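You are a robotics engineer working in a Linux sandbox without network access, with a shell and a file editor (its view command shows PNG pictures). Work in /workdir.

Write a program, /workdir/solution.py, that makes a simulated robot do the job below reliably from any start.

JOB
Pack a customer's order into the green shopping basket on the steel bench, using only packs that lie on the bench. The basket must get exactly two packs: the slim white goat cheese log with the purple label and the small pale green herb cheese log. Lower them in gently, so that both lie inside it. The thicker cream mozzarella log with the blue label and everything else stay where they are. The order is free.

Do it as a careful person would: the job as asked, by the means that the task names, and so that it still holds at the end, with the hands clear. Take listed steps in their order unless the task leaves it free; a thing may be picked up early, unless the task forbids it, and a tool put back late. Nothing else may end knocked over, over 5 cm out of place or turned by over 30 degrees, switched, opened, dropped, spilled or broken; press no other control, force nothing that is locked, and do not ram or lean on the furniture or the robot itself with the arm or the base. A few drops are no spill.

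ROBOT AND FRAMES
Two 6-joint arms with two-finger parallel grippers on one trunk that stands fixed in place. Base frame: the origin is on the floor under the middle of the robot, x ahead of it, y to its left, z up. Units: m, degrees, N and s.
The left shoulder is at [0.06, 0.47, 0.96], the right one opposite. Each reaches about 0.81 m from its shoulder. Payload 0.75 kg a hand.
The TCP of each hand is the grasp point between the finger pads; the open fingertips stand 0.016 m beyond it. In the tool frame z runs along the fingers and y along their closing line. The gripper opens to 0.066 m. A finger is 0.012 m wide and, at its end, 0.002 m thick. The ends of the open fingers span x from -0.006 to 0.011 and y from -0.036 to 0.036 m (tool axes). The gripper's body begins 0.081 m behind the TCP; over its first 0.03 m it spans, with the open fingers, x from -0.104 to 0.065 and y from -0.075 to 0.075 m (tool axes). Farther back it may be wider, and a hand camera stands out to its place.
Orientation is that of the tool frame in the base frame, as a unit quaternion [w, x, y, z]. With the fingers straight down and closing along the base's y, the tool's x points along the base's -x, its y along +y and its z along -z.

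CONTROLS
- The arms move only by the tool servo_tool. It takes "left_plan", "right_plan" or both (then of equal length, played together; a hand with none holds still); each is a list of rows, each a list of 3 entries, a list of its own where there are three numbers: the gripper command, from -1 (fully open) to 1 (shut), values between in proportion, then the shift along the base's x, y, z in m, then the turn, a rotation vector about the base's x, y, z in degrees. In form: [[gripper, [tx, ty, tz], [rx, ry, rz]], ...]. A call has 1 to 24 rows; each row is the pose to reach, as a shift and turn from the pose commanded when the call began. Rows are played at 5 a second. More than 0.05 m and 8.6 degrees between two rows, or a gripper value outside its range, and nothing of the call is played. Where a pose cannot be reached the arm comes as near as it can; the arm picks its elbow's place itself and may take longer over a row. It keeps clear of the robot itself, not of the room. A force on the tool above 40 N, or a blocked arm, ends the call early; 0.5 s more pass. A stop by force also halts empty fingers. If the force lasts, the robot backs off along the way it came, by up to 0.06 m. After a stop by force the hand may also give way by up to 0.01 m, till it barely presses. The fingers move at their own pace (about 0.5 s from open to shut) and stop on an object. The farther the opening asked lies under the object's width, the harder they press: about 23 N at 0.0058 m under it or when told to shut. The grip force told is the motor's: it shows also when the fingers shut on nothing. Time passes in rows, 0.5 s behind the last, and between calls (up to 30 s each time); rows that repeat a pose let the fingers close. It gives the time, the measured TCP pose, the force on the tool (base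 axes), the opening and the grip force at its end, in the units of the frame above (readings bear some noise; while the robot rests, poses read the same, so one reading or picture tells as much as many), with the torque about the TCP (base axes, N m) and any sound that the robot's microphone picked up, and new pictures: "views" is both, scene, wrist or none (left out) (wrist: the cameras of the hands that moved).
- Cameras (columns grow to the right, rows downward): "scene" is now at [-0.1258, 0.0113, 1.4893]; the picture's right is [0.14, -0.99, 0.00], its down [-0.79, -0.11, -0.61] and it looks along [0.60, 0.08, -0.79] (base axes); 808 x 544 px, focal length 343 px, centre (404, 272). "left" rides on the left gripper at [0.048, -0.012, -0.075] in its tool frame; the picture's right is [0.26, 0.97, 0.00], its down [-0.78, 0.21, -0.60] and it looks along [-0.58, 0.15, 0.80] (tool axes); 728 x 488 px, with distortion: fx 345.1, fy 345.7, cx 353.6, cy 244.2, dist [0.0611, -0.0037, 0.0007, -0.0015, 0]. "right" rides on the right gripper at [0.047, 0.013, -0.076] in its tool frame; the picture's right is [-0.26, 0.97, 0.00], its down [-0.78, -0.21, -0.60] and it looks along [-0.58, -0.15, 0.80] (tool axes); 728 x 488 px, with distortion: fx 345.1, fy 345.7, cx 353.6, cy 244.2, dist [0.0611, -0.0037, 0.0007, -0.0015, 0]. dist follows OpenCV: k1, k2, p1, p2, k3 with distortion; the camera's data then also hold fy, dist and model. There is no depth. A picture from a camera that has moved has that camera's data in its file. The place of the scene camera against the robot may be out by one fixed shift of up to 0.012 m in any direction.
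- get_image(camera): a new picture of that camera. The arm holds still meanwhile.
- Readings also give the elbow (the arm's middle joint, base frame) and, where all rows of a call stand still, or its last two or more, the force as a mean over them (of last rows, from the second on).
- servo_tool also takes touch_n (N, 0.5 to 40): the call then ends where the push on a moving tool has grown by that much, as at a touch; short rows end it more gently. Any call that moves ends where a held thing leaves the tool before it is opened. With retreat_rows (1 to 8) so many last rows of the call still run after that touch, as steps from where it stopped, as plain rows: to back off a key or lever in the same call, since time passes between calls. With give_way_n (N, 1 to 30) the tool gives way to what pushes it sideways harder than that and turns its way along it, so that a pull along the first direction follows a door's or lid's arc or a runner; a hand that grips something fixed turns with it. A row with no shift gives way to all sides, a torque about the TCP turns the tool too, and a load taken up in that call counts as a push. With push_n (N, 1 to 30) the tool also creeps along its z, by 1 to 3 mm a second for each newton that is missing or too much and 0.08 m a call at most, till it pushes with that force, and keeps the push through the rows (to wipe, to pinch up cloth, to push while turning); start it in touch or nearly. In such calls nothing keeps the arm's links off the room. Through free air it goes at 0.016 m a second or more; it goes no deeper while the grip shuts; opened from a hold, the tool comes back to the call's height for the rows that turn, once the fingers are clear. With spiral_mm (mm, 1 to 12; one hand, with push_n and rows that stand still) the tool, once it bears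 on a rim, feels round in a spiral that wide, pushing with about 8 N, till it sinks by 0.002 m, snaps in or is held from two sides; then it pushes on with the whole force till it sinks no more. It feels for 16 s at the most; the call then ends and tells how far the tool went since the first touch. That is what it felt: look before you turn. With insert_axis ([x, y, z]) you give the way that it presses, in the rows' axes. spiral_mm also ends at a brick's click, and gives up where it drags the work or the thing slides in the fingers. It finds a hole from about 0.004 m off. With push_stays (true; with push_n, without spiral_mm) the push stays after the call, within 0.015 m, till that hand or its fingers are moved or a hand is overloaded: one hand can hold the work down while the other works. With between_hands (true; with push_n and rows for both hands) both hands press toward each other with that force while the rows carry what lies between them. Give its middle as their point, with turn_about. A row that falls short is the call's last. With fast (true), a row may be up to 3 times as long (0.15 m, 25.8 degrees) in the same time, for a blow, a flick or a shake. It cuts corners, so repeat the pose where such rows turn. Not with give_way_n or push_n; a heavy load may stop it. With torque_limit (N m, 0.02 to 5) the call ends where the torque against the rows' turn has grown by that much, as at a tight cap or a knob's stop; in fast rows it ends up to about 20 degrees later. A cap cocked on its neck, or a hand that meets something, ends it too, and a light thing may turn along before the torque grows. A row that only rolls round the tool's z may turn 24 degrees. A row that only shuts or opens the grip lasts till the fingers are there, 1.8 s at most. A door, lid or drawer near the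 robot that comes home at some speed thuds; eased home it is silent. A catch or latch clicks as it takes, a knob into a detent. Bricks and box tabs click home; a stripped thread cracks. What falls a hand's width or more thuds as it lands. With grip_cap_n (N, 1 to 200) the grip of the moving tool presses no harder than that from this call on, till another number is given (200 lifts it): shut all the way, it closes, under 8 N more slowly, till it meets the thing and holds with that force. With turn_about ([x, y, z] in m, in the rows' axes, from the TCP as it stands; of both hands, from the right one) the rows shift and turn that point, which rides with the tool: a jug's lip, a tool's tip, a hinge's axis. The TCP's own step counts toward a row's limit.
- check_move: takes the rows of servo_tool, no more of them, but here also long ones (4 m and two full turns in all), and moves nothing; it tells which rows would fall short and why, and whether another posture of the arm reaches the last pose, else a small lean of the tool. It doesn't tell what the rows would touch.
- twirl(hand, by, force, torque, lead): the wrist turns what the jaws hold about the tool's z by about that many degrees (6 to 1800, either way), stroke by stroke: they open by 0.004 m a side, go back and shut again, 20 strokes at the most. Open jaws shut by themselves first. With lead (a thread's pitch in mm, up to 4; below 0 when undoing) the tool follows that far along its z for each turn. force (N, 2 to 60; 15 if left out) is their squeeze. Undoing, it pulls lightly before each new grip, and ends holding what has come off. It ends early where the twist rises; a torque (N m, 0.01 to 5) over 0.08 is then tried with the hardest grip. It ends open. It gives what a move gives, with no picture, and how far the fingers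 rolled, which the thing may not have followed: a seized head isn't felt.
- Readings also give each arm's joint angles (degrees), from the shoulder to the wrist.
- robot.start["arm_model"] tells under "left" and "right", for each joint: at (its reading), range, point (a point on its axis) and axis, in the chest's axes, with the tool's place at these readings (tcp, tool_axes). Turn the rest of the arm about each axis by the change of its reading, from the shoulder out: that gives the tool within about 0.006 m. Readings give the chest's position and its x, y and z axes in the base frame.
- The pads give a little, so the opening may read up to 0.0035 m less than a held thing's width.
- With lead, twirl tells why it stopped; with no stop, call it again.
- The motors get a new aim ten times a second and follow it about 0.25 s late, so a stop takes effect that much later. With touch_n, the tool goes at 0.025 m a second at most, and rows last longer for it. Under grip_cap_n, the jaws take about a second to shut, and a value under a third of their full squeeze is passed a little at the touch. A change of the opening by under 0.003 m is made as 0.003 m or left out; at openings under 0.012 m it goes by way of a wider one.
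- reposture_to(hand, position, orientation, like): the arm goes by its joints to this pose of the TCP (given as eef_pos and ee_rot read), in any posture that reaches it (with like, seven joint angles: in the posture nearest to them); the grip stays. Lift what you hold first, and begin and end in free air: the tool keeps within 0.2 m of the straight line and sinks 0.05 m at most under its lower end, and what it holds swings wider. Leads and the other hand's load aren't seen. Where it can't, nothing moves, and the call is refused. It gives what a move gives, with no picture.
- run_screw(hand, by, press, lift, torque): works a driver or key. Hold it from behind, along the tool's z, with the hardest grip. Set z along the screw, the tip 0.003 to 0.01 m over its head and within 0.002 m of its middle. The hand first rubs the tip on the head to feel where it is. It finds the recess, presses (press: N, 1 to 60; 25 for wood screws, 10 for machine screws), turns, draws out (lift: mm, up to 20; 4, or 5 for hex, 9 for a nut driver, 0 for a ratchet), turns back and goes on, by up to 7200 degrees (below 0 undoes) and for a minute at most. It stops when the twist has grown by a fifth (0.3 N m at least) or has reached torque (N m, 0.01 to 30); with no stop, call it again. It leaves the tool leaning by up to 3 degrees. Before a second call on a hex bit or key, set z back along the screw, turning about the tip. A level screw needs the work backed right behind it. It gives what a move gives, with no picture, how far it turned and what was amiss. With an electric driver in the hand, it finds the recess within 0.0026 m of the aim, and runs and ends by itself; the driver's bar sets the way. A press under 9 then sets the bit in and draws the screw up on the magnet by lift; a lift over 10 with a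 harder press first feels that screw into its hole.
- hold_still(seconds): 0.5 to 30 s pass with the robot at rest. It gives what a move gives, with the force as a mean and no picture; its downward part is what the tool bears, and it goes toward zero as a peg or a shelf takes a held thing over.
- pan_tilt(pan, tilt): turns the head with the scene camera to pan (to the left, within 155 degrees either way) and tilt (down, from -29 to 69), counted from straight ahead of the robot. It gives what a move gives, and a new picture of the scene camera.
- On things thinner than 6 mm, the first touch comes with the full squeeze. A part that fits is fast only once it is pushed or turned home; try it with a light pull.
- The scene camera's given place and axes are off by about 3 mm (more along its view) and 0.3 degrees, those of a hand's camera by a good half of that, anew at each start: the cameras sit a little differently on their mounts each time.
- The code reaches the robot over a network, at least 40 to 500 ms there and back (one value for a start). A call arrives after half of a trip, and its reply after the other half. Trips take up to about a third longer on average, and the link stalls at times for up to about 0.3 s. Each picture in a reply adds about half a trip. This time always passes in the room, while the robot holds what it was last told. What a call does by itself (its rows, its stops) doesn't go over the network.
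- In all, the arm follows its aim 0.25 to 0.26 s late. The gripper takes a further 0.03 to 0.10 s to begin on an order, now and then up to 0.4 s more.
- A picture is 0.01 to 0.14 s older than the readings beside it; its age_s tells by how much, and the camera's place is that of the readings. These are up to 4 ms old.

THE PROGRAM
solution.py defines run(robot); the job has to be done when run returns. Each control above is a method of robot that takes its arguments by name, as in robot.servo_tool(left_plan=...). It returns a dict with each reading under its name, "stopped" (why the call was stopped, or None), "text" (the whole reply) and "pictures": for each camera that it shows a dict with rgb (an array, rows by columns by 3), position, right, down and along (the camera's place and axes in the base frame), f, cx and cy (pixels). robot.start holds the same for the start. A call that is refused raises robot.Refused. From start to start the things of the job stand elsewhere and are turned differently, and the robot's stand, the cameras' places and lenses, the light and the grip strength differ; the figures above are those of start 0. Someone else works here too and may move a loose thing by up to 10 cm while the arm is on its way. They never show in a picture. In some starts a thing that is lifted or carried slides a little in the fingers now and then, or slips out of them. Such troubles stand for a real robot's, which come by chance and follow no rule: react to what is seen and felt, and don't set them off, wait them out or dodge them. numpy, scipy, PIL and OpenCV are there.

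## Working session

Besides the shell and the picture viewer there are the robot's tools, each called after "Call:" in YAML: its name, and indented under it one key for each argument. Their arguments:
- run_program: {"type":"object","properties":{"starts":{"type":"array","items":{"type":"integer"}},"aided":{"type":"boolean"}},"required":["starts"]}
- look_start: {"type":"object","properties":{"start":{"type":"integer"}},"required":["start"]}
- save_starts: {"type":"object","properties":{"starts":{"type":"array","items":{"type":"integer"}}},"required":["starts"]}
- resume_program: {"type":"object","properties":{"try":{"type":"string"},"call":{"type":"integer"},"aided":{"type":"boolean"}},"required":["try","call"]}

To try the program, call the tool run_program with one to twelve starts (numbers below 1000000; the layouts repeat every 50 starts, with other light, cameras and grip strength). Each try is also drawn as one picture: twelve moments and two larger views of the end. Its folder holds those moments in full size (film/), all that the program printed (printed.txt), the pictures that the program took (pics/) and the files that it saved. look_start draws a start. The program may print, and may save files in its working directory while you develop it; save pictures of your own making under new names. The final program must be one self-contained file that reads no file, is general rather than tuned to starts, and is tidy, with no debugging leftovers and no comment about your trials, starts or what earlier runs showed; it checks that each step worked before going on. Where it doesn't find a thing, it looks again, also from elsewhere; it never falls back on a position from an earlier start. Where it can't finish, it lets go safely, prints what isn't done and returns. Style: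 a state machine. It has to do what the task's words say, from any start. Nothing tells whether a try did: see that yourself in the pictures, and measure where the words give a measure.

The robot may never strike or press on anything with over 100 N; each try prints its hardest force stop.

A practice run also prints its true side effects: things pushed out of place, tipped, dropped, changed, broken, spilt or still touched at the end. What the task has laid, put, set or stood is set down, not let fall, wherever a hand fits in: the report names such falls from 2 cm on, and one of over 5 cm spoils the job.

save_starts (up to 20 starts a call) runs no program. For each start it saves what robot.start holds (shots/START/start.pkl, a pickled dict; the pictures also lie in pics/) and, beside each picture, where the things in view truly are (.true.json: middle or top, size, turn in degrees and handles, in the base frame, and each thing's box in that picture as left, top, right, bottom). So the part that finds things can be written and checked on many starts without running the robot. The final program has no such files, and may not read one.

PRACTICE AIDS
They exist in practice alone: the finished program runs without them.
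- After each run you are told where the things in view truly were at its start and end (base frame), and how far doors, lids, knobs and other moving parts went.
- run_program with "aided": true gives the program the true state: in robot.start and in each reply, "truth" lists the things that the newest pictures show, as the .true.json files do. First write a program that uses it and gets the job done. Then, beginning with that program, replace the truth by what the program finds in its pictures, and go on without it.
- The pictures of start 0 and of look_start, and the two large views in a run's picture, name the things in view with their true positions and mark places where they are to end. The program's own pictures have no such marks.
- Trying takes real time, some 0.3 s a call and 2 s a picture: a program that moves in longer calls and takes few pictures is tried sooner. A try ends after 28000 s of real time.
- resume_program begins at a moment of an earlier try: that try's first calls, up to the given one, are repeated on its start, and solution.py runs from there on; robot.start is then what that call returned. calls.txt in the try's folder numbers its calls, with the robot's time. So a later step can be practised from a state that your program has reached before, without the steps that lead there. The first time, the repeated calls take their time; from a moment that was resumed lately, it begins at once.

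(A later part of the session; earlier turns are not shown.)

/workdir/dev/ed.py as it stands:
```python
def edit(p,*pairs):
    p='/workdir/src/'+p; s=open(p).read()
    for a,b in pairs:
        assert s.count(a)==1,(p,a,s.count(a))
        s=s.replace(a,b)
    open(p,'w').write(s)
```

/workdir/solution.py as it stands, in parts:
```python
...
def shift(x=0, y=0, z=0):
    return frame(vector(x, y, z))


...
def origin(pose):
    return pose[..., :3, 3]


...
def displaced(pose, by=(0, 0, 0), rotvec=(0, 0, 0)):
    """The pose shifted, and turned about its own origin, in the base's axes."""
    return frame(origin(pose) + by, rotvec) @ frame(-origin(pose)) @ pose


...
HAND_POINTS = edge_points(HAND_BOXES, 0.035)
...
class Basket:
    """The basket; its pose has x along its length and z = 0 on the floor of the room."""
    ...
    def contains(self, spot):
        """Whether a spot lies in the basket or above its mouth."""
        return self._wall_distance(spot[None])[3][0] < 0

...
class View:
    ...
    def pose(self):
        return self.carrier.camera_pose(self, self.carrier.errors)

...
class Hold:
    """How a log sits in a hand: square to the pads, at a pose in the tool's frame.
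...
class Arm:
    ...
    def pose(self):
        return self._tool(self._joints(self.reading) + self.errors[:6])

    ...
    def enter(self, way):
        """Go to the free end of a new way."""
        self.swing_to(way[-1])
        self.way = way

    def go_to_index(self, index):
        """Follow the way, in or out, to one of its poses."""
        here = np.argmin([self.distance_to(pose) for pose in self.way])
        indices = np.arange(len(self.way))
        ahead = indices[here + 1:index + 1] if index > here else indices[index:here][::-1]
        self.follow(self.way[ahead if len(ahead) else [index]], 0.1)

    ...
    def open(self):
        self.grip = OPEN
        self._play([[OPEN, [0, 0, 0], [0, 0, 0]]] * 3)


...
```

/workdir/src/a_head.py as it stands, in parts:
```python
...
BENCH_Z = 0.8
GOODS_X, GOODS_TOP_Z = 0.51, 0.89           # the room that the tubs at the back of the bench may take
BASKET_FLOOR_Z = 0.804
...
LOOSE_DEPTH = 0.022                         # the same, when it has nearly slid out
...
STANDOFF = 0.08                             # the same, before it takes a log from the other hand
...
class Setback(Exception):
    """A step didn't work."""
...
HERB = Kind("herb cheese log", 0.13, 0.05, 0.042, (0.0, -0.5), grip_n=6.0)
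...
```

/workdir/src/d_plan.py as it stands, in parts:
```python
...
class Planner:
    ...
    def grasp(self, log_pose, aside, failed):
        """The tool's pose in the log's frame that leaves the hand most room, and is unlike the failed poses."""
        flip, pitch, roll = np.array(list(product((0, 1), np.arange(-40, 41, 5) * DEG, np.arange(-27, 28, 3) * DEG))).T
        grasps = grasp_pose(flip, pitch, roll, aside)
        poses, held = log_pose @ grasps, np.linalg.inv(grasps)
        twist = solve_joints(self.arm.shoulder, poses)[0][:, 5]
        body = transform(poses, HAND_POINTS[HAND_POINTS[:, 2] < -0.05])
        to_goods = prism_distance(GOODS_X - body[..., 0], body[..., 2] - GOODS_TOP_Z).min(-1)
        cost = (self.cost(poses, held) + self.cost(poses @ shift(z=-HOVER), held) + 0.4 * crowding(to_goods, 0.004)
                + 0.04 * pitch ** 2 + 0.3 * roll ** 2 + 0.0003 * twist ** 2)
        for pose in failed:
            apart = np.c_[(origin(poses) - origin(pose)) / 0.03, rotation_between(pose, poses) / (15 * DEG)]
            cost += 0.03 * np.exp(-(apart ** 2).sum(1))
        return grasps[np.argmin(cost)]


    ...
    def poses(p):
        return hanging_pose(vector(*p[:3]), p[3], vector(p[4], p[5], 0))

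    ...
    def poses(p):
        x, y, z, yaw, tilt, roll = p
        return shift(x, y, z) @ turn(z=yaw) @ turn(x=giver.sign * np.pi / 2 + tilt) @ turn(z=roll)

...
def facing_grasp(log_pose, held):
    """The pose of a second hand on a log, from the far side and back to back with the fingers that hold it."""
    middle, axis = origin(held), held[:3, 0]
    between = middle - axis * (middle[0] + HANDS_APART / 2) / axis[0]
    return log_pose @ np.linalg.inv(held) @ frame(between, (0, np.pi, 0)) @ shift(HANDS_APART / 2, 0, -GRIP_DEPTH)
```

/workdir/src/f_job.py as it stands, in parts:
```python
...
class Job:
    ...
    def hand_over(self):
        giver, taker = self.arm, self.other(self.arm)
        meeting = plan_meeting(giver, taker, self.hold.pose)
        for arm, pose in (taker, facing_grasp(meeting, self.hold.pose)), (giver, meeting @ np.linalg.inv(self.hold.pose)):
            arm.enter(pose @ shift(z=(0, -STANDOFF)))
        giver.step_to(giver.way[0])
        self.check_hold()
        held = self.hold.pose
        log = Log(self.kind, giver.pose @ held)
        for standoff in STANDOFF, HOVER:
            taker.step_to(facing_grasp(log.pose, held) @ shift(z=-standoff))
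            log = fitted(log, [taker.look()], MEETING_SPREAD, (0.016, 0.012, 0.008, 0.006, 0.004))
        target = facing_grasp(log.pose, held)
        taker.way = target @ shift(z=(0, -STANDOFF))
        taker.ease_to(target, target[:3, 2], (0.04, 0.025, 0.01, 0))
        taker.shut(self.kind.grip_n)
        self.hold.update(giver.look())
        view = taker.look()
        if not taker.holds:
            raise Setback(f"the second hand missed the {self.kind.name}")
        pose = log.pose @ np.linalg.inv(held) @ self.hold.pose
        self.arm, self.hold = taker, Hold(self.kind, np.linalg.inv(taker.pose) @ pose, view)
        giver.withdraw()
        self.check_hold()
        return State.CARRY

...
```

```bash
cd /workdir && python3 - <<'E'
exec(open('dev/ed.py').read())
edit('a_head.py',("GOODS_X, GOODS_TOP_Z = 0.51, 0.89 ","GOODS_X, GOODS_TOP_Z = 0.52, 0.89 "))
edit('d_plan.py',
("""    \"\"\"The tool's pose in a log's frame, aside of its middle toward the hand's camera, with both tips off the floor.\"\"\"""",
 """    \"\"\"The tool's pose in a log's frame, aside of its middle toward the camera, with both tips off the floor.\"\"\""""),
("""        \"\"\"The tool's pose in the log's frame that leaves the hand most room, and is unlike the failed poses.\"\"\"
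""","""        \"\"\"The tool's pose in the log's frame that leaves the hand most room, and is unlike the failed poses.

        The hand's body keeps off the goods at the back; after a failure the fingers' linkage does so too.
        \"\"\"
"""),
("HAND_POINTS[HAND_POINTS[:, 2] < -0.05])","HAND_POINTS[HAND_POINTS[:, 2] < (-0.03 if failed else -0.05)])"))
edit('f_job.py',
("""        for arm, pose in (taker, facing_grasp(meeting, self.hold.pose)), (giver, meeting @ np.linalg.inv(self.hold.pose)):
            arm.enter(pose @ shift(z=(0, -STANDOFF)))
""","""        taker.enter(facing_grasp(meeting, self.hold.pose) @ shift(z=(0, -STANDOFF)))
        giver.enter(meeting @ np.linalg.inv(self.hold.pose) @ shift(z=(0, -STANDOFF)))
"""))
E
cat > dev/faults.py <<'E'

# ---- development fault injection (not part of the solution)
_done = set()
def _once(key):
    if key in _done: return False
    _done.add(key); print('inject', key); return True
def _patch(cls, name, wrapper):
    old = getattr(cls, name); setattr(cls, name, lambda self, *a, **k: wrapper(old, self, *a, **k))
_J = []
_patch(Job, '__init__', lambda old, s, r: (_J.append(s), old(s, r))[1])
if 'loose' in FAULTS:
    _n = {}
    def _loose(s):
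        k = _J[0].kind; _n[k] = _n.get(k, 0) + 1
        return s.pose[2, 3] > LOOSE_DEPTH or _n[k] == (1 if k is HERB else 2)
    Hold.loose = property(_loose)
if 'aside' in FAULTS:
    def _lower(old, s):
        if s.basket.contains(origin(s.arm.way[0])) and _once(('aside', s.kind.name)):
            if s.kind is HERB: s.arm.go_to_index(2)
            raise Setback('injected')
        return old(s)
    _patch(Job, 'lower', _lower)
if 'hand' in FAULTS:
    def _shut(old, s, n):
        old(s, n)
        if s is not _J[0].arm and _once('hand'): raise Setback('injected')
    _patch(Arm, 'shut', _shut)
if 'basket' in FAULTS:
    def _carry(old, s):
        if _once(('basket', s.kind.name)): s.basket = Basket(displaced(s.basket.pose, (0.03, -0.02, 0), (0, 0, 0.1)))
        return old(s)
    _patch(Job, 'carry', _carry)
if 'calib' in FAULTS:
    def _cal(old, s):
        global FEWEST_RAYS
        FEWEST_RAYS = 100000 if _once('calib') else 100
        return old(s)
    _patch(Job, 'calibrate', _cal)
E
cat > build.sh <<'E'
#!/bin/sh
cd /workdir; cat src/*.py > solution.py
if [ "$1" = dev ]; then cat dev/rec.py >> solution.py; if [ -n "$2" ]; then echo "FAULTS = '$2'.split(',')" >> solution.py; cat dev/faults.py >> solution.py; fi; fi
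python3 -m py_compile solution.py && wc -l solution.py
E
./build.sh dev loose,aside,hand; for s in 50 51 52 53 54 55 56 57 58 59 60 61; do echo $s $(tail -1 runs/016_start$s/printed.txt); done
```

```text
1504 solution.py
50 appr46 reco51 appr60 reco75 appr88 rele116 appr124 reco139 appr149 reco166 appr179 hand197 rele227 fini235 t=490
51 appr46 rele74 appr82 rele110 fini118 t=242
52 appr46 rele75 appr83 rele111 fini119 t=209
53 appr46 reco51 appr60 reco70 appr82 reco92 appr107 rele135 appr143 rele171 fini179 t=386
54 appr46 reco51 appr60 rele88 appr96 rele124 fini132 t=295
55 appr46 rele74 appr82 rele110 fini118 t=201
56 appr46 rele74 appr82 rele110 fini118 t=195
57 appr46 rele74 appr82 reco87 appr96 rele124 fini132 t=225
58 appr46 rele74 appr82 rele110 fini118 t=208
59 appr46 rele74 appr82 hand100 rele131 fini139 t=251
60 appr46 rele74 appr82 rele110 fini118 t=238
61 appr46 rele74 appr82 hand100 rele131 fini141 t=252
```

Call:
run_program:
  starts: [109,102]
  aided: true

```text
start 109: the program ran to its end; ended at 706 s after 350 calls; force stops 0; side effects: none; picture: runs/017_start109/film.png
truly, at the start (base frame, m): goat log pack middle [0.396, 0.233, 0.821], turned -165.0 degrees; shopping basket middle [0.47, -0.07, 0.915], turned -90.0 degrees; herb log pack middle [0.463, -0.398, 0.821], turned 50.0 degrees; shopping basket right handle middle [0.471, -0.232, 1.034], turned to 90.0 degrees (shut 90.0, open -12.0); shopping basket left handle middle [0.471, 0.092, 1.034], turned to 90.0 degrees (shut 90.0, open -12.0)
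truly, at the end (base frame, m): goat log pack middle [0.483, -0.073, 0.825], turned 143.0 degrees; shopping basket middle [0.47, -0.07, 0.915], turned -90.0 degrees; herb log pack middle [0.456, -0.153, 0.825], turned -37.0 degrees; mozzarella log pack middle [0.44, -0.54, 0.825], turned 0.0 degrees; shopping basket right handle middle [0.471, -0.232, 1.034], turned to 90.0 degrees (shut 90.0, open -12.0)
truly, parts that move: shopping basket right handle turns from 90 (shut) to -12 (open) degrees: 90 at the start, 90 to 90 on the way, 90 at the end; shopping basket left handle turns from 90 (shut) to -12 (open) degrees: 90 at the start, 90 to 90 on the way, 90 at the end; deli scale tare button slides from 0 (shut) to 2 (open) mm: -0 at the start, -0 to -0 on the way, -0 at the end; print button slides from 0 (shut) to 3 (open) mm: -0 at the start, -0 to -0 on the way, -0 at the end; sealer switch turns from -22 (shut) to 22 (open) degrees: -22 at the start, -22 to -22 on the way, -22 at the end
[61] the herb cheese log has slid in the fingers
inject ('aside', 'herb cheese log')
[98] injected
[175] the goat cheese log has slid in the fingers
inject hand
[221] injected
inject ('aside', 'goat cheese log')
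[288] injected
appr46 rele68 appr76 reco99 set_103 rele111 appr122 rele150 appr158 rele182 appr190 hand208 reco222 set_227 rele235 appr246 hand264 reco289 set_293 rele301 appr315 rele343 fini351 t=703

start 102: the program ran to its end; ended at 519 s after 290 calls; force stops 0; side effects: none; picture: runs/017_start102/film.png
truly, at the start (base frame, m): goat log pack middle [0.353, 0.396, 0.821], turned 129.0 degrees; shopping basket middle [0.42, 0.03, 0.915], turned -90.0 degrees; herb log pack middle [0.414, -0.287, 0.821], turned 85.0 degrees; shopping basket left handle middle [0.421, 0.192, 1.034], turned to 90.0 degrees (shut 90.0, open -12.0); mozzarella log pack middle [0.39, -0.44, 0.825], turned 0.0 degrees; shopping basket right handle middle [0.421, -0.132, 1.034], turned to 90.0 degrees (shut 90.0, open -12.0); tub lid middle [0.58, -0.51, 0.86], turned -80.0 degrees; tub lid middle [0.57, -0.38, 0.851], turned -90.0 degrees; grated parmesan tub middle [0.58, -0.51, 0.831], turned -80.0 degrees; herb feta tub middle [0.57, -0.38, 0.826], turned -90.0 degrees; tub lid middle [0.57, -0.65, 0.858], turned -90.0 degrees; fresh cut baby swiss wedge middle [0.578, 0.441, 0.818], turned -80.0 degrees; tub lid middle [0.575, -0.25, 0.885], turned -90.0 degrees
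truly, at the end (base frame, m): goat log pack middle [0.413, 0.102, 0.825], turned 137.0 degrees; shopping basket middle [0.42, 0.03, 0.915], turned -90.0 degrees; herb log pack middle [0.407, -0.048, 0.825], turned -91.0 degrees; mozzarella log pack middle [0.39, -0.44, 0.825], turned 0.0 degrees; shopping basket left handle middle [0.421, 0.192, 1.034], turned to 90.0 degrees (shut 90.0, open -12.0)
truly, parts that move: shopping basket left handle turns from 90 (shut) to -12 (open) degrees: 90 at the start, 90 to 90 on the way, 90 at the end; shopping basket right handle turns from 90 (shut) to -12 (open) degrees: 90 at the start, 90 to 90 on the way, 90 at the end; deli scale tare button slides from 0 (shut) to 2 (open) mm: -0 at the start, -0 to -0 on the way, -0 at the end; sealer switch turns from -22 (shut) to 22 (open) degrees: -22 at the start, -22 to -22 on the way, -22 at the end; print button slides from 0 (shut) to 3 (open) mm: -0 at the start, -0 to -0 on the way, -0 at the end; printer switch turns from -22 (shut) to 22 (open) degrees: -22 at the start, -22 to -22 on the way, -22 at the end
[50] the herb cheese log isn't under the hand
[75] the herb cheese log has slid in the fingers
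inject ('aside', 'herb cheese log')
[115] injected
[195] the goat cheese log has slid in the fingers
inject ('aside', 'goat cheese log')
[231] injected
appr46 reco51 appr60 rele82 appr93 reco116 set_120 rele128 appr142 rele170 appr178 rele202 appr210 reco232 set_236 rele244 appr255 rele283 fini291 t=517
```

```bash
cd /workdir && python3 dev/an.py '017_*'
```

```text
 102 hr G73 F7 e(-7 2 3) lean10 w48 g4.8 | l3/-10 l3/-10 r3/-10 | F6 gap-4 tilt0
 102 hr G106 F7 e(-7 2 3) lean10 w48 g3.9 | l3/-10 l-1/-6 c2/-11 s3/-11 l4/-12 r4/-12 | F6 gap-4 tilt0
 102 hr G155 F8 e(5 -0 5) lean0 w48 g5.2 | l5/-1 l5/-1 c5/-1 l4/1 r4/1 | F3 gap0 tilt1
 102 gl G191 F8 e(-8 4 3) lean0 w50 g9.1 | l3/-1 l3/-1 l3/-1 r3/-1 | F6 gap-3 tilt0
 102 gl G223 F7 e(-10 3 3) lean0 w50 g10.0 | l3/-1 l3/-0 c4/-0 s3/-0 l3/-1 r3/-1 | F5 gap-3 tilt0
 102 gl G268 F8 e(-11 -4 2) lean0 w50 g9.9 | l2/-1 l2/-0 c2/-0 l2/-0 r2/-0 | F5 gap1 tilt1
 109 hr G59 F6 e(-2 1 2) lean5 w48 g5.7 | l2/5 l2/4 r2/4 | F6 gap-2 tilt1
 109 hr G89 F6 e(-3 1 4) lean5 w48 g6.5 | l4/4 l4/4 c3/4 s4/6 l4/3 r4/3 | F10 gap-4 tilt0
 109 hr G135 F8 e(-4 3 3) lean0 w48 g4.1 | l2/0 l2/1 c2/0 l2/1 r2/1 | F6 gap0 tilt1
 109 gl G171 F6 e(-6 7 2) lean0 w50 g9.3 | l2/0 l2/1 l2/1 r2/1 | F5 gap-3 tilt0
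 109 gl G203 F10 e(-5 6 4) lean1 w50 g9.6 | l4/0 l4/1 h4/-1 s4/2 l4/1 r4/1 | F11 gap-4 tilt0
 109 gl G259 F8 e(-4 2 2) lean0 w50 g9.7 | l2/-0 l2/-0 h2/-2 h2/-2 h5/-2 c4/-3 s5/-2 l5/-2 r5/-2 | F8 gap-4 tilt0
 109 gr G328 F8 e(-2 2 4) lean0 w50 g10.0 | l3/-1 l3/-0 c3/-0 l3/-0 r3/-0 | F2 gap2 tilt3
```

View /workdir/runs/017_start109/film.png

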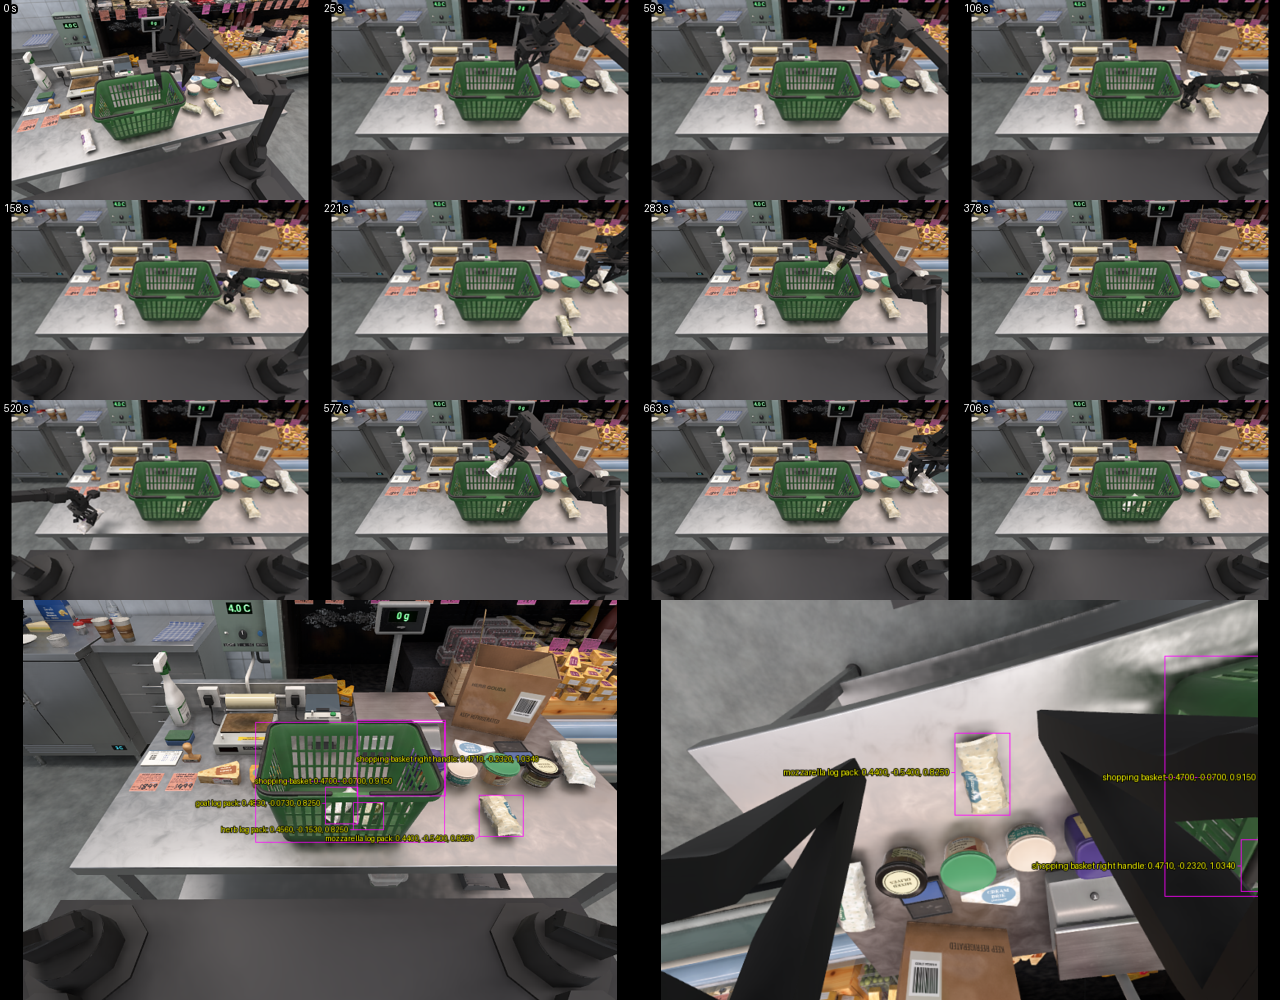

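```bash
cd /workdir && ./build.sh dev basket,calib
```

```text
1504 solution.py
```

Call:
run_program:
  starts: [62,63]
  aided: true

```text
start 62: the program ran to its end; ended at 297 s after 175 calls; force stops 0; side effects: none; picture: runs/018_start62/film.png
truly, at the start (base frame, m): goat log pack middle [0.424, 0.301, 0.821], turned 43.0 degrees; shopping basket middle [0.47, -0.02, 0.915], turned -90.0 degrees; herb log pack middle [0.486, -0.359, 0.821], turned 81.0 degrees; shopping basket right handle middle [0.471, -0.182, 1.034], turned to 90.0 degrees (shut 90.0, open -12.0); mozzarella log pack middle [0.44, -0.49, 0.825], turned 0.0 degrees; shopping basket left handle middle [0.471, 0.142, 1.034], turned to 90.0 degrees (shut 90.0, open -12.0); tub lid middle [0.62, -0.43, 0.851], turned -90.0 degrees
truly, at the end (base frame, m): goat log pack middle [0.448, 0.068, 0.825], turned -46.0 degrees; shopping basket middle [0.47, -0.02, 0.915], turned -90.0 degrees; herb log pack middle [0.459, -0.093, 0.825], turned -86.0 degrees; mozzarella log pack middle [0.44, -0.49, 0.825], turned 0.0 degrees
truly, parts that move: shopping basket right handle turns from 90 (shut) to -12 (open) degrees: 90 at the start, 90 to 90 on the way, 90 at the end; shopping basket left handle turns from 90 (shut) to -12 (open) degrees: 90 at the start, 90 to 90 on the way, 90 at the end; sealer switch turns from -22 (shut) to 22 (open) degrees: -22 at the start, -22 to -22 on the way, -22 at the end; deli scale tare button slides from 0 (shut) to 2 (open) mm: -0 at the start, -0 to -0 on the way, -0 at the end; print button slides from 0 (shut) to 3 (open) mm: -0 at the start, -0 to -0 on the way, -0 at the end; printer switch turns from -22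 (shut) to 22 (open) degrees: -22 at the start, -22 to -22 on the way, -22 at the end
inject calib
[38] the cameras don't agree
[90] the herb cheese log isn't where it was
inject ('basket', 'herb cheese log')
inject ('basket', 'goat cheese log')
reco39 appr88 reco91 appr103 rele132 appr140 rele168 fini176 t=295

start 63: the program ran to its end; ended at 269 s after 159 calls; force stops 0; side effects: none; picture: runs/018_start63/film.png
truly, at the start (base frame, m): goat log pack middle [0.377, 0.317, 0.821], turned 23.0 degrees; shopping basket middle [0.42, 0.03, 0.915], turned -90.0 degrees; herb log pack middle [0.333, -0.294, 0.821], turned 28.0 degrees; shopping basket left handle middle [0.421, 0.192, 1.034], turned to 90.0 degrees (shut 90.0, open -12.0); mozzarella log pack middle [0.39, -0.44, 0.825], turned 0.0 degrees; shopping basket right handle middle [0.421, -0.132, 1.034], turned to 90.0 degrees (shut 90.0, open -12.0); tub lid middle [0.58, -0.51, 0.86], turned -80.0 degrees; tub lid middle [0.57, -0.38, 0.851], turned -90.0 degrees; grated parmesan tub middle [0.58, -0.51, 0.831], turned -80.0 degrees; herb feta tub middle [0.57, -0.38, 0.826], turned -90.0 degrees; tub lid middle [0.57, -0.65, 0.858], turned -90.0 degrees; fresh cut baby swiss wedge middle [0.578, 0.441, 0.818], turned -80.0 degrees; tub lid middle [0.575, -0.25, 0.885], turned -90.0 degrees
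truly, at the end (base frame, m): goat log pack middle [0.416, 0.109, 0.825], turned -38.0 degrees; shopping basket middle [0.42, 0.03, 0.915], turned -90.0 degrees; herb log pack middle [0.41, -0.028, 0.825], turned 42.0 degrees; mozzarella log pack middle [0.39, -0.44, 0.825], turned 0.0 degrees; shopping basket left handle middle [0.421, 0.192, 1.034], turned to 90.0 degrees (shut 90.0, open -12.0)
truly, parts that move: shopping basket left handle turns from 90 (shut) to -12 (open) degrees: 90 at the start, 90 to 90 on the way, 90 at the end; shopping basket right handle turns from 90 (shut) to -12 (open) degrees: 90 at the start, 90 to 90 on the way, 90 at the end; deli scale tare button slides from 0 (shut) to 2 (open) mm: -0 at the start, -0 to -0 on the way, -0 at the end; sealer switch turns from -22 (shut) to 22 (open) degrees: -22 at the start, -22 to -22 on the way, -22 at the end; print button slides from 0 (shut) to 3 (open) mm: -0 at the start, -0 to -0 on the way, -0 at the end; printer switch turns from -22 (shut) to 22 (open) degrees: -22 at the start, -22 to -22 on the way, -22 at the end
inject calib
[38] the cameras don't agree
inject ('basket', 'herb cheese log')
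inject ('basket', 'goat cheese log')
reco39 appr88 rele116 appr124 rele152 fini160 t=267
```

```bash
cd /workdir && ./build.sh dev
```

```text
1464 solution.py
```

Call:
run_program:
  starts: [64,65,66,67,68,69,100,101,103,104,106,111]
  aided: true

```text
start 64: the program ran to its end; ended at 272 s after 143 calls; force stops 0; side effects: none; picture: runs/019_start64/film.png
truly, at the start (base frame, m): goat log pack middle [0.442, 0.231, 0.821], turned -9.0 degrees; shopping basket middle [0.47, -0.07, 0.915], turned -90.0 degrees; herb log pack middle [0.32, -0.371, 0.821], turned 104.0 degrees; shopping basket right handle middle [0.471, -0.232, 1.034], turned to 90.0 degrees (shut 90.0, open -12.0); mozzarella log pack middle [0.44, -0.54, 0.825], turned 0.0 degrees; shopping basket left handle middle [0.471, 0.092, 1.034], turned to 90.0 degrees (shut 90.0, open -12.0); tub lid middle [0.625, -0.35, 0.885], turned -90.0 degrees; tub lid middle [0.62, -0.48, 0.851], turned -90.0 degrees
truly, at the end (base frame, m): goat log pack middle [0.47, -0.15, 0.825], turned -179.0 degrees; shopping basket middle [0.47, -0.07, 0.915], turned -90.0 degrees; herb log pack middle [0.449, -0.025, 0.825], turned 94.0 degrees; mozzarella log pack middle [0.44, -0.54, 0.825], turned 0.0 degrees; shopping basket right handle middle [0.471, -0.232, 1.034], turned to 90.0 degrees (shut 90.0, open -12.0)
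truly, parts that move: shopping basket right handle turns from 90 (shut) to -12 (open) degrees: 90 at the start, 90 to 90 on the way, 90 at the end; shopping basket left handle turns from 90 (shut) to -12 (open) degrees: 90 at the start, 90 to 90 on the way, 90 at the end; sealer switch turns from -22 (shut) to 22 (open) degrees: -22 at the start, -22 to -22 on the way, -22 at the end; print button slides from 0 (shut) to 3 (open) mm: -0 at the start, -0 to -0 on the way, -0 at the end
appr52 rele80 appr88 hand106 rele136 fini144 t=270

start 65: the program ran to its end; ended at 299 s after 138 calls; force stops 0; side effects: none; picture: runs/019_start65/film.png
truly, at the start (base frame, m): goat log pack middle [0.4, 0.349, 0.821], turned 57.0 degrees; shopping basket middle [0.441, -0.041, 0.915], turned 3.0 degrees; herb log pack middle [0.439, -0.31, 0.821], turned 31.0 degrees; mozzarella log pack middle [0.39, -0.49, 0.825], turned 0.0 degrees; tub lid middle [0.57, -0.43, 0.851], turned -90.0 degrees; tub lid middle [0.58, -0.56, 0.86], turned -80.0 degrees; tub lid middle [0.575, -0.3, 0.885], turned -90.0 degrees; herb feta tub middle [0.57, -0.43, 0.826], turned -90.0 degrees; grated parmesan tub middle [0.58, -0.56, 0.831], turned -80.0 degrees; spare price tag middle [0.56, 0.52, 0.801], turned -90.0 degrees; shopping basket left handle middle [0.279, -0.047, 1.034], turned to 90.0 degrees (shut 90.0, open -12.0)
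truly, at the end (base frame, m): goat log pack middle [0.359, -0.05, 0.825], turned -88.0 degrees; shopping basket middle [0.441, -0.041, 0.915], turned 3.0 degrees; herb log pack middle [0.482, -0.052, 0.825], turned -2.0 degrees; mozzarella log pack middle [0.39, -0.49, 0.825], turned 0.0 degrees
truly, parts that move: shopping basket left handle turns from 90 (shut) to -12 (open) degrees: 90 at the start, 90 to 90 on the way, 90 at the end; deli scale tare button slides from 0 (shut) to 2 (open) mm: -0 at the start, -0 to -0 on the way, -0 at the end; shopping basket right handle turns from 90 (shut) to -12 (open) degrees: 90 at the start, 90 to 90 on the way, 90 at the end; sealer switch turns from -22 (shut) to 22 (open) degrees: -22 at the start, -22 to -22 on the way, -22 at the end; printer lid turns from 0 (shut) to 80 (open) degrees: -0 at the start, -0 to -0 on the way, -0 at the end
appr46 rele74 appr82 hand100 rele131 fini139 t=297

start 66: the program ran to its end; ended at 206 s after 117 calls; force stops 0; side effects: none; picture: runs/019_start66/film.png
truly, at the start (base frame, m): goat log pack middle [0.406, 0.39, 0.821], turned 40.0 degrees; shopping basket middle [0.47, -0.02, 0.915], turned -90.0 degrees; herb log pack middle [0.396, -0.332, 0.821], turned -83.0 degrees; shopping basket right handle middle [0.471, -0.182, 1.034], turned to 90.0 degrees (shut 90.0, open -12.0); mozzarella log pack middle [0.44, -0.49, 0.825], turned 0.0 degrees; shopping basket left handle middle [0.471, 0.142, 1.034], turned to 90.0 degrees (shut 90.0, open -12.0); tub lid middle [0.62, -0.43, 0.851], turned -90.0 degrees
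truly, at the end (base frame, m): goat log pack middle [0.453, 0.064, 0.825], turned -45.0 degrees; shopping basket middle [0.47, -0.02, 0.915], turned -90.0 degrees; herb log pack middle [0.468, -0.094, 0.825], turned 72.0 degrees; mozzarella log pack middle [0.44, -0.49, 0.825], turned 0.0 degrees
truly, parts that move: shopping basket right handle turns from 90 (shut) to -12 (open) degrees: 90 at the start, 90 to 90 on the way, 90 at the end; shopping basket left handle turns from 90 (shut) to -12 (open) degrees: 90 at the start, 90 to 90 on the way, 90 at the end; sealer switch turns from -22 (shut) to 22 (open) degrees: -22 at the start, -22 to -22 on the way, -22 at the end; deli scale tare button slides from 0 (shut) to 2 (open) mm: -0 at the start, -0 to -0 on the way, -0 at the end; print button slides from 0 (shut) to 3 (open) mm: -0 at the start, -0 to -0 on the way, -0 at the end; printer switch turns from -22 (shut) to 22 (open) degrees: -22 at the start, -22 to -22 on the way, -22 at the end
appr46 rele74 appr82 rele110 fini118 t=205

start 67: the program ran to its end; ended at 298 s after 142 calls; force stops 0; side effects: none; picture: runs/019_start67/film.png
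truly, at the start (base frame, m): goat log pack middle [0.367, 0.427, 0.821], turned 67.0 degrees; shopping basket middle [0.42, -0.02, 0.915], turned -90.0 degrees; herb log pack middle [0.441, -0.319, 0.821], turned -41.0 degrees; shopping basket right handle middle [0.421, -0.182, 1.034], turned to 90.0 degrees (shut 90.0, open -12.0); mozzarella log pack middle [0.39, -0.49, 0.825], turned 0.0 degrees; shopping basket left handle middle [0.421, 0.142, 1.034], turned to 90.0 degrees (shut 90.0, open -12.0); tub lid middle [0.57, -0.43, 0.851], turned -90.0 degrees; tub lid middle [0.58, -0.56, 0.86], turned -80.0 degrees; tub lid middle [0.575, -0.3, 0.885], turned -90.0 degrees; herb feta tub middle [0.57, -0.43, 0.826], turned -90.0 degrees; grated parmesan tub middle [0.58, -0.56, 0.831], turned -80.0 degrees; spare price tag middle [0.56, 0.52, 0.801], turned -90.0 degrees; fresh cut baby swiss wedge middle [0.578, 0.391, 0.818], turned -80.0 degrees
truly, at the end (base frame, m): goat log pack middle [0.415, 0.046, 0.825], turned 42.0 degrees; shopping basket middle [0.42, -0.02, 0.915], turned -90.0 degrees; herb log pack middle [0.402, -0.096, 0.825], turned 0.0 degrees; mozzarella log pack middle [0.39, -0.49, 0.825], turned 0.0 degrees; shopping basket right handle middle [0.421, -0.182, 1.034], turned to 90.0 degrees (shut 90.0, open -12.0)
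truly, parts that move: shopping basket right handle turns from 90 (shut) to -12 (open) degrees: 90 at the start, 90 to 90 on the way, 90 at the end; shopping basket left handle turns from 90 (shut) to -12 (open) degrees: 90 at the start, 90 to 90 on the way, 90 at the end; deli scale tare button slides from 0 (shut) to 2 (open) mm: -0 at the start, -0 to -0 on the way, -0 at the end; sealer switch turns from -22 (shut) to 22 (open) degrees: -22 at the start, -22 to -22 on the way, -22 at the end; print button slides from 0 (shut) to 3 (open) mm: -0 at the start, -0 to -0 on the way, -0 at the end; printer switch turns from -22 (shut) to 22 (open) degrees: -22 at the start, -22 to -22 on the way, -22 at the end
[60] the right arm stopped in row 6 (right hand): the held thing left the tool; the commanded pose is now the measu
appr46 reco61 appr71 rele99 appr107 rele135 fini143 t=295

start 68: the program ran to its end; ended at 242 s after 132 calls; force stops 0; side effects: none; picture: runs/019_start68/film.png
truly, at the start (base frame, m): goat log pack middle [0.427, 0.311, 0.821], turned 44.0 degrees; shopping basket middle [0.406, -0.048, 0.915], turned 176.0 degrees; herb log pack middle [0.286, -0.317, 0.821], turned 24.0 degrees; mozzarella log pack middle [0.39, -0.49, 0.825], turned 0.0 degrees; tub lid middle [0.57, -0.43, 0.851], turned -90.0 degrees; tub lid middle [0.58, -0.56, 0.86], turned -80.0 degrees; tub lid middle [0.575, -0.3, 0.885], turned -90.0 degrees; herb feta tub middle [0.57, -0.43, 0.826], turned -90.0 degrees; grated parmesan tub middle [0.58, -0.56, 0.831], turned -80.0 degrees; spare price tag middle [0.56, 0.52, 0.801], turned -90.0 degrees
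truly, at the end (base frame, m): goat log pack middle [0.326, -0.024, 0.825], turned -94.0 degrees; shopping basket middle [0.406, -0.048, 0.915], turned 176.0 degrees; herb log pack middle [0.429, -0.055, 0.825], turned 41.0 degrees; mozzarella log pack middle [0.39, -0.49, 0.825], turned 0.0 degrees
truly, parts that move: shopping basket right handle turns from 90 (shut) to -12 (open) degrees: 90 at the start, 90 to 90 on the way, 90 at the end; deli scale tare button slides from 0 (shut) to 2 (open) mm: -0 at the start, -0 to -0 on the way, -0 at the end; shopping basket left handle turns from 90 (shut) to -12 (open) degrees: 90 at the start, 90 to 90 on the way, 90 at the end; sealer switch turns from -22 (shut) to 22 (open) degrees: -22 at the start, -22 to -22 on the way, -22 at the end; printer switch turns from -22 (shut) to 22 (open) degrees: -22 at the start, -22 to -22 on the way, -22 at the end; printer lid turns from 0 (shut) to 80 (open) degrees: -0 at the start, -0 to -0 on the way, -0 at the end
[48] the herb cheese log isn't where it was
appr46 reco49 appr61 rele89 appr97 rele125 fini133 t=241

start 69: the program ran to its end; ended at 270 s after 142 calls; force stops 0; side effects: none; picture: runs/019_start69/film.png
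truly, at the start (base frame, m): goat log pack middle [0.377, 0.473, 0.821], turned -177.0 degrees; shopping basket middle [0.425, -0.01, 0.915], turned -177.0 degrees; herb log pack middle [0.305, -0.277, 0.821], turned 7.0 degrees; mozzarella log pack middle [0.39, -0.44, 0.825], turned 0.0 degrees; tub lid middle [0.58, -0.51, 0.86], turned -80.0 degrees; tub lid middle [0.57, -0.38, 0.851], turned -90.0 degrees; grated parmesan tub middle [0.58, -0.51, 0.831], turned -80.0 degrees; herb feta tub middle [0.57, -0.38, 0.826], turned -90.0 degrees; tub lid middle [0.57, -0.65, 0.858], turned -90.0 degrees; fresh cut baby swiss wedge middle [0.578, 0.441, 0.818], turned -80.0 degrees; tub lid middle [0.575, -0.25, 0.885], turned -90.0 degrees
truly, at the end (base frame, m): goat log pack middle [0.353, -0.051, 0.825], turned -179.0 degrees; shopping basket middle [0.425, -0.01, 0.915], turned -177.0 degrees; herb log pack middle [0.352, 0.035, 0.825], turned 1.0 degrees; mozzarella log pack middle [0.39, -0.44, 0.825], turned 0.0 degrees
truly, parts that move: shopping basket right handle turns from 90 (shut) to -12 (open) degrees: 90 at the start, 90 to 90 on the way, 90 at the end; deli scale tare button slides from 0 (shut) to 2 (open) mm: -0 at the start, -0 to -0 on the way, -0 at the end; shopping basket left handle turns from 90 (shut) to -12 (open) degrees: 90 at the start, 90 to 90 on the way, 90 at the end; sealer switch turns from -22 (shut) to 22 (open) degrees: -22 at the start, -22 to -22 on the way, -22 at the end
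[96] the left arm stopped in row 6 (left hand): the held thing left the tool; the commanded pose is now the measure
appr46 rele74 appr82 reco97 appr107 rele135 fini143 t=268

start 100: the program ran to its end; ended at 350 s after 152 calls; force stops 0; side effects: none; picture: runs/019_start100/film.png
truly, at the start (base frame, m): goat log pack middle [0.38, 0.35, 0.821], turned -73.0 degrees; shopping basket middle [0.528, -0.031, 0.915], turned -179.0 degrees; herb log pack middle [0.436, -0.387, 0.821], turned -34.0 degrees; mozzarella log pack middle [0.49, -0.49, 0.825], turned 0.0 degrees
truly, at the end (base frame, m): goat log pack middle [0.519, -0.052, 0.825], turned -93.0 degrees; shopping basket middle [0.528, -0.031, 0.915], turned -179.0 degrees; herb log pack middle [0.436, -0.052, 0.825], turned -95.0 degrees; mozzarella log pack middle [0.49, -0.49, 0.825], turned 0.0 degrees
truly, parts that move: shopping basket right handle turns from 90 (shut) to -12 (open) degrees: 90 at the start, 90 to 90 on the way, 90 at the end; shopping basket left handle turns from 90 (shut) to -12 (open) degrees: 90 at the start, 90 to 90 on the way, 90 at the end; deli scale tare button slides from 0 (shut) to 2 (open) mm: -0 at the start, -0 to -0 on the way, -0 at the end
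[50] the herb cheese log isn't under the hand
appr46 reco51 appr60 rele88 appr96 hand114 rele145 fini153 t=348

start 101: the program ran to its end; ended at 339 s after 159 calls; force stops 0; side effects: none; picture: runs/019_start101/film.png
truly, at the start (base frame, m): goat log pack middle [0.378, 0.313, 0.821], turned 63.0 degrees; shopping basket middle [0.42, -0.02, 0.915], turned -90.0 degrees; herb log pack middle [0.339, -0.388, 0.821], turned -159.0 degrees; shopping basket right handle middle [0.421, -0.182, 1.034], turned to 90.0 degrees (shut 90.0, open -12.0); mozzarella log pack middle [0.39, -0.49, 0.825], turned 0.0 degrees; shopping basket left handle middle [0.421, 0.142, 1.034], turned to 90.0 degrees (shut 90.0, open -12.0); tub lid middle [0.57, -0.43, 0.851], turned -90.0 degrees; tub lid middle [0.58, -0.56, 0.86], turned -80.0 degrees; tub lid middle [0.575, -0.3, 0.885], turned -90.0 degrees; herb feta tub middle [0.57, -0.43, 0.826], turned -90.0 degrees; grated parmesan tub middle [0.58, -0.56, 0.831], turned -80.0 degrees; spare price tag middle [0.56, 0.52, 0.801], turned -90.0 degrees; expired brined feta tub middle [0.575, -0.3, 0.843], turned -90.0 degrees
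truly, at the end (base frame, m): goat log pack middle [0.415, 0.043, 0.825], turned -43.0 degrees; shopping basket middle [0.42, -0.02, 0.915], turned -90.0 degrees; herb log pack middle [0.408, -0.099, 0.825], turned -90.0 degrees; mozzarella log pack middle [0.39, -0.49, 0.825], turned 0.0 degrees; shopping basket right handle middle [0.421, -0.182, 1.034], turned to 90.0 degrees (shut 90.0, open -12.0)
truly, parts that move: shopping basket right handle turns from 90 (shut) to -12 (open) degrees: 90 at the start, 90 to 90 on the way, 90 at the end; shopping basket left handle turns from 90 (shut) to -12 (open) degrees: 90 at the start, 90 to 90 on the way, 90 at the end; deli scale tare button slides from 0 (shut) to 2 (open) mm: -0 at the start, -0 to -0 on the way, -0 at the end; sealer switch turns from -22 (shut) to 22 (open) degrees: -22 at the start, -22 to -22 on the way, -22 at the end; print button slides from 0 (shut) to 3 (open) mm: -0 at the start, -0 to -0 on the way, -0 at the end; printer switch turns from -22 (shut) to 22 (open) degrees: -22 at the start, -22 to -22 on the way, -22 at the end
[50] the herb cheese log isn't under the hand
[74] the right arm stopped in row 6 (right hand): the held thing left the tool; the commanded pose is now the measu
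appr46 reco51 appr60 reco75 appr88 rele116 appr124 rele152 fini160 t=337

start 103: the program ran to its end; ended at 501 s after 222 calls; force stops 0; side effects: none; picture: runs/019_start103/film.png
truly, at the start (base frame, m): goat log pack middle [0.297, 0.282, 0.821], turned 103.0 degrees; shopping basket middle [0.42, -0.07, 0.915], turned -90.0 degrees; herb log pack middle [0.443, -0.402, 0.821], turned -79.0 degrees; shopping basket right handle middle [0.421, -0.232, 1.034], turned to 90.0 degrees (shut 90.0, open -12.0); shopping basket left handle middle [0.421, 0.092, 1.034], turned to 90.0 degrees (shut 90.0, open -12.0); spare price tag middle [0.56, 0.47, 0.801], turned -90.0 degrees
truly, at the end (base frame, m): goat log pack middle [0.404, 0.027, 0.825], turned -176.0 degrees; shopping basket middle [0.42, -0.07, 0.915], turned -90.0 degrees; herb log pack middle [0.414, -0.098, 0.825], turned -158.0 degrees; mozzarella log pack middle [0.39, -0.54, 0.825], turned 0.0 degrees; shopping basket right handle middle [0.421, -0.232, 1.034], turned to 90.0 degrees (shut 90.0, open -12.0)
truly, parts that move: shopping basket right handle turns from 90 (shut) to -12 (open) degrees: 90 at the start, 90 to 90 on the way, 90 at the end; shopping basket left handle turns from 90 (shut) to -12 (open) degrees: 90 at the start, 90 to 90 on the way, 90 at the end; deli scale tare button slides from 0 (shut) to 2 (open) mm: -0 at the start, -0 to -0 on the way, -0 at the end; sealer switch turns from -22 (shut) to 22 (open) degrees: -22 at the start, -22 to -22 on the way, -22 at the end; print button slides from 0 (shut) to 3 (open) mm: -0 at the start, -0 to -0 on the way, -0 at the end; printer switch turns from -22 (shut) to 22 (open)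 degrees: -22 at the start, -22 to -22 on the way, -22 at the end
[50] the herb cheese log isn't under the hand
[75] the herb cheese log has slid in the fingers
[76] the right arm stopped in row 1 (right hand): the held thing left the tool; the commanded pose is now the measu
[95] the herb cheese log isn't where it was
[128] the herb cheese log isn't where it was
[175] the right hand came down on something
appr46 reco51 appr60 reco77 appr93 reco96 appr126 reco129 appr150 reco176 rele179 appr187 rele215 fini223 t=499

start 104: the program ran to its end; ended at 201 s after 117 calls; force stops 0; side effects: none; picture: runs/019_start104/film.png
truly, at the start (base frame, m): goat log pack middle [0.415, 0.363, 0.821], turned 143.0 degrees; shopping basket middle [0.47, -0.02, 0.915], turned -90.0 degrees; herb log pack middle [0.475, -0.302, 0.821], turned -25.0 degrees; shopping basket right handle middle [0.471, -0.182, 1.034], turned to 90.0 degrees (shut 90.0, open -12.0); mozzarella log pack middle [0.44, -0.49, 0.825], turned 0.0 degrees; shopping basket left handle middle [0.471, 0.142, 1.034], turned to 90.0 degrees (shut 90.0, open -12.0); tub lid middle [0.62, -0.43, 0.851], turned -90.0 degrees
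truly, at the end (base frame, m): goat log pack middle [0.451, 0.062, 0.825], turned -178.0 degrees; shopping basket middle [0.47, -0.02, 0.915], turned -90.0 degrees; herb log pack middle [0.465, -0.1, 0.825], turned 53.0 degrees; mozzarella log pack middle [0.44, -0.49, 0.825], turned 0.0 degrees
truly, parts that move: shopping basket right handle turns from 90 (shut) to -12 (open) degrees: 90 at the start, 90 to 90 on the way, 90 at the end; shopping basket left handle turns from 90 (shut) to -12 (open) degrees: 90 at the start, 90 to 90 on the way, 90 at the end; sealer switch turns from -22 (shut) to 22 (open) degrees: -22 at the start, -22 to -22 on the way, -22 at the end; deli scale tare button slides from 0 (shut) to 2 (open) mm: -0 at the start, -0 to -0 on the way, -0 at the end; print button slides from 0 (shut) to 3 (open) mm: -0 at the start, -0 to -0 on the way, -0 at the end; printer switch turns from -22 (shut) to 22 (open) degrees: -22 at the start, -22 to -22 on the way, -22 at the end
appr46 rele74 appr82 rele110 fini118 t=199

start 106: the program ran to its end; ended at 273 s after 131 calls; force stops 0; side effects: none; picture: runs/019_start106/film.png
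truly, at the start (base frame, m): goat log pack middle [0.428, 0.331, 0.821], turned -148.0 degrees; shopping basket middle [0.432, -0.025, 0.915], turned 0.0 degrees; herb log pack middle [0.49, -0.258, 0.821], turned 34.0 degrees; mozzarella log pack middle [0.44, -0.44, 0.825], turned 0.0 degrees; tub lid middle [0.63, -0.51, 0.86], turned -80.0 degrees; tub lid middle [0.62, -0.38, 0.851], turned -90.0 degrees
truly, at the end (base frame, m): goat log pack middle [0.397, -0.009, 0.825], turned 146.0 degrees; shopping basket middle [0.432, -0.029, 0.915], turned 1.0 degrees; herb log pack middle [0.341, -0.073, 0.825], turned 132.0 degrees; mozzarella log pack middle [0.44, -0.44, 0.825], turned 0.0 degrees
truly, parts that move: shopping basket left handle turns from 90 (shut) to -12 (open) degrees: 90 at the start, 90 to 90 on the way, 90 at the end; shopping basket right handle turns from 90 (shut) to -12 (open) degrees: 90 at the start, 90 to 90 on the way, 90 at the end; sealer switch turns from -22 (shut) to 22 (open) degrees: -22 at the start, -22 to -22 on the way, -22 at the end; deli scale tare button slides from 0 (shut) to 2 (open) mm: -0 at the start, -0 to -0 on the way, -0 at the end
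[50] the herb cheese log isn't under the hand
appr46 reco51 appr60 rele88 appr96 rele124 fini132 t=271

start 111: the program ran to its end; ended at 248 s after 137 calls; force stops 0; side effects: none; picture: runs/019_start111/film.png
truly, at the start (base frame, m): goat log pack middle [0.357, 0.267, 0.821], turned 58.0 degrees; shopping basket middle [0.445, -0.111, 0.915], turned 3.0 degrees; herb log pack middle [0.42, -0.412, 0.821], turned 5.0 degrees; shopping basket left handle middle [0.283, -0.119, 1.034], turned to 90.0 degrees (shut 90.0, open -12.0); shopping basket right handle middle [0.607, -0.101, 1.034], turned to 90.0 degrees (shut 90.0, open -12.0); spare price tag middle [0.56, 0.47, 0.801], turned -90.0 degrees
truly, at the end (base frame, m): goat log pack middle [0.463, -0.112, 0.825], turned 94.0 degrees; shopping basket middle [0.445, -0.111, 0.915], turned 3.0 degrees; herb log pack middle [0.367, -0.103, 0.825], turned -87.0 degrees; mozzarella log pack middle [0.39, -0.54, 0.825], turned 0.0 degrees
truly, parts that move: shopping basket left handle turns from 90 (shut) to -12 (open) degrees: 90 at the start, 90 to 90 on the way, 90 at the end; shopping basket right handle turns from 90 (shut) to -12 (open) degrees: 90 at the start, 90 to 90 on the way, 90 at the end; deli scale tare button slides from 0 (shut) to 2 (open) mm: -0 at the start, -0 to -0 on the way, -0 at the end; sealer switch turns from -22 (shut) to 22 (open) degrees: -22 at the start, -22 to -22 on the way, -22 at the end; printer switch turns from -22 (shut) to 22 (open) degrees: -22 at the start, -22 to -22 on the way, -22 at the end; printer lid turns from 0 (shut) to 80 (open) degrees: -0 at the start, -0 to -0 on the way, -0 at the end
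appr46 rele74 appr82 hand100 rele130 fini138 t=246
```

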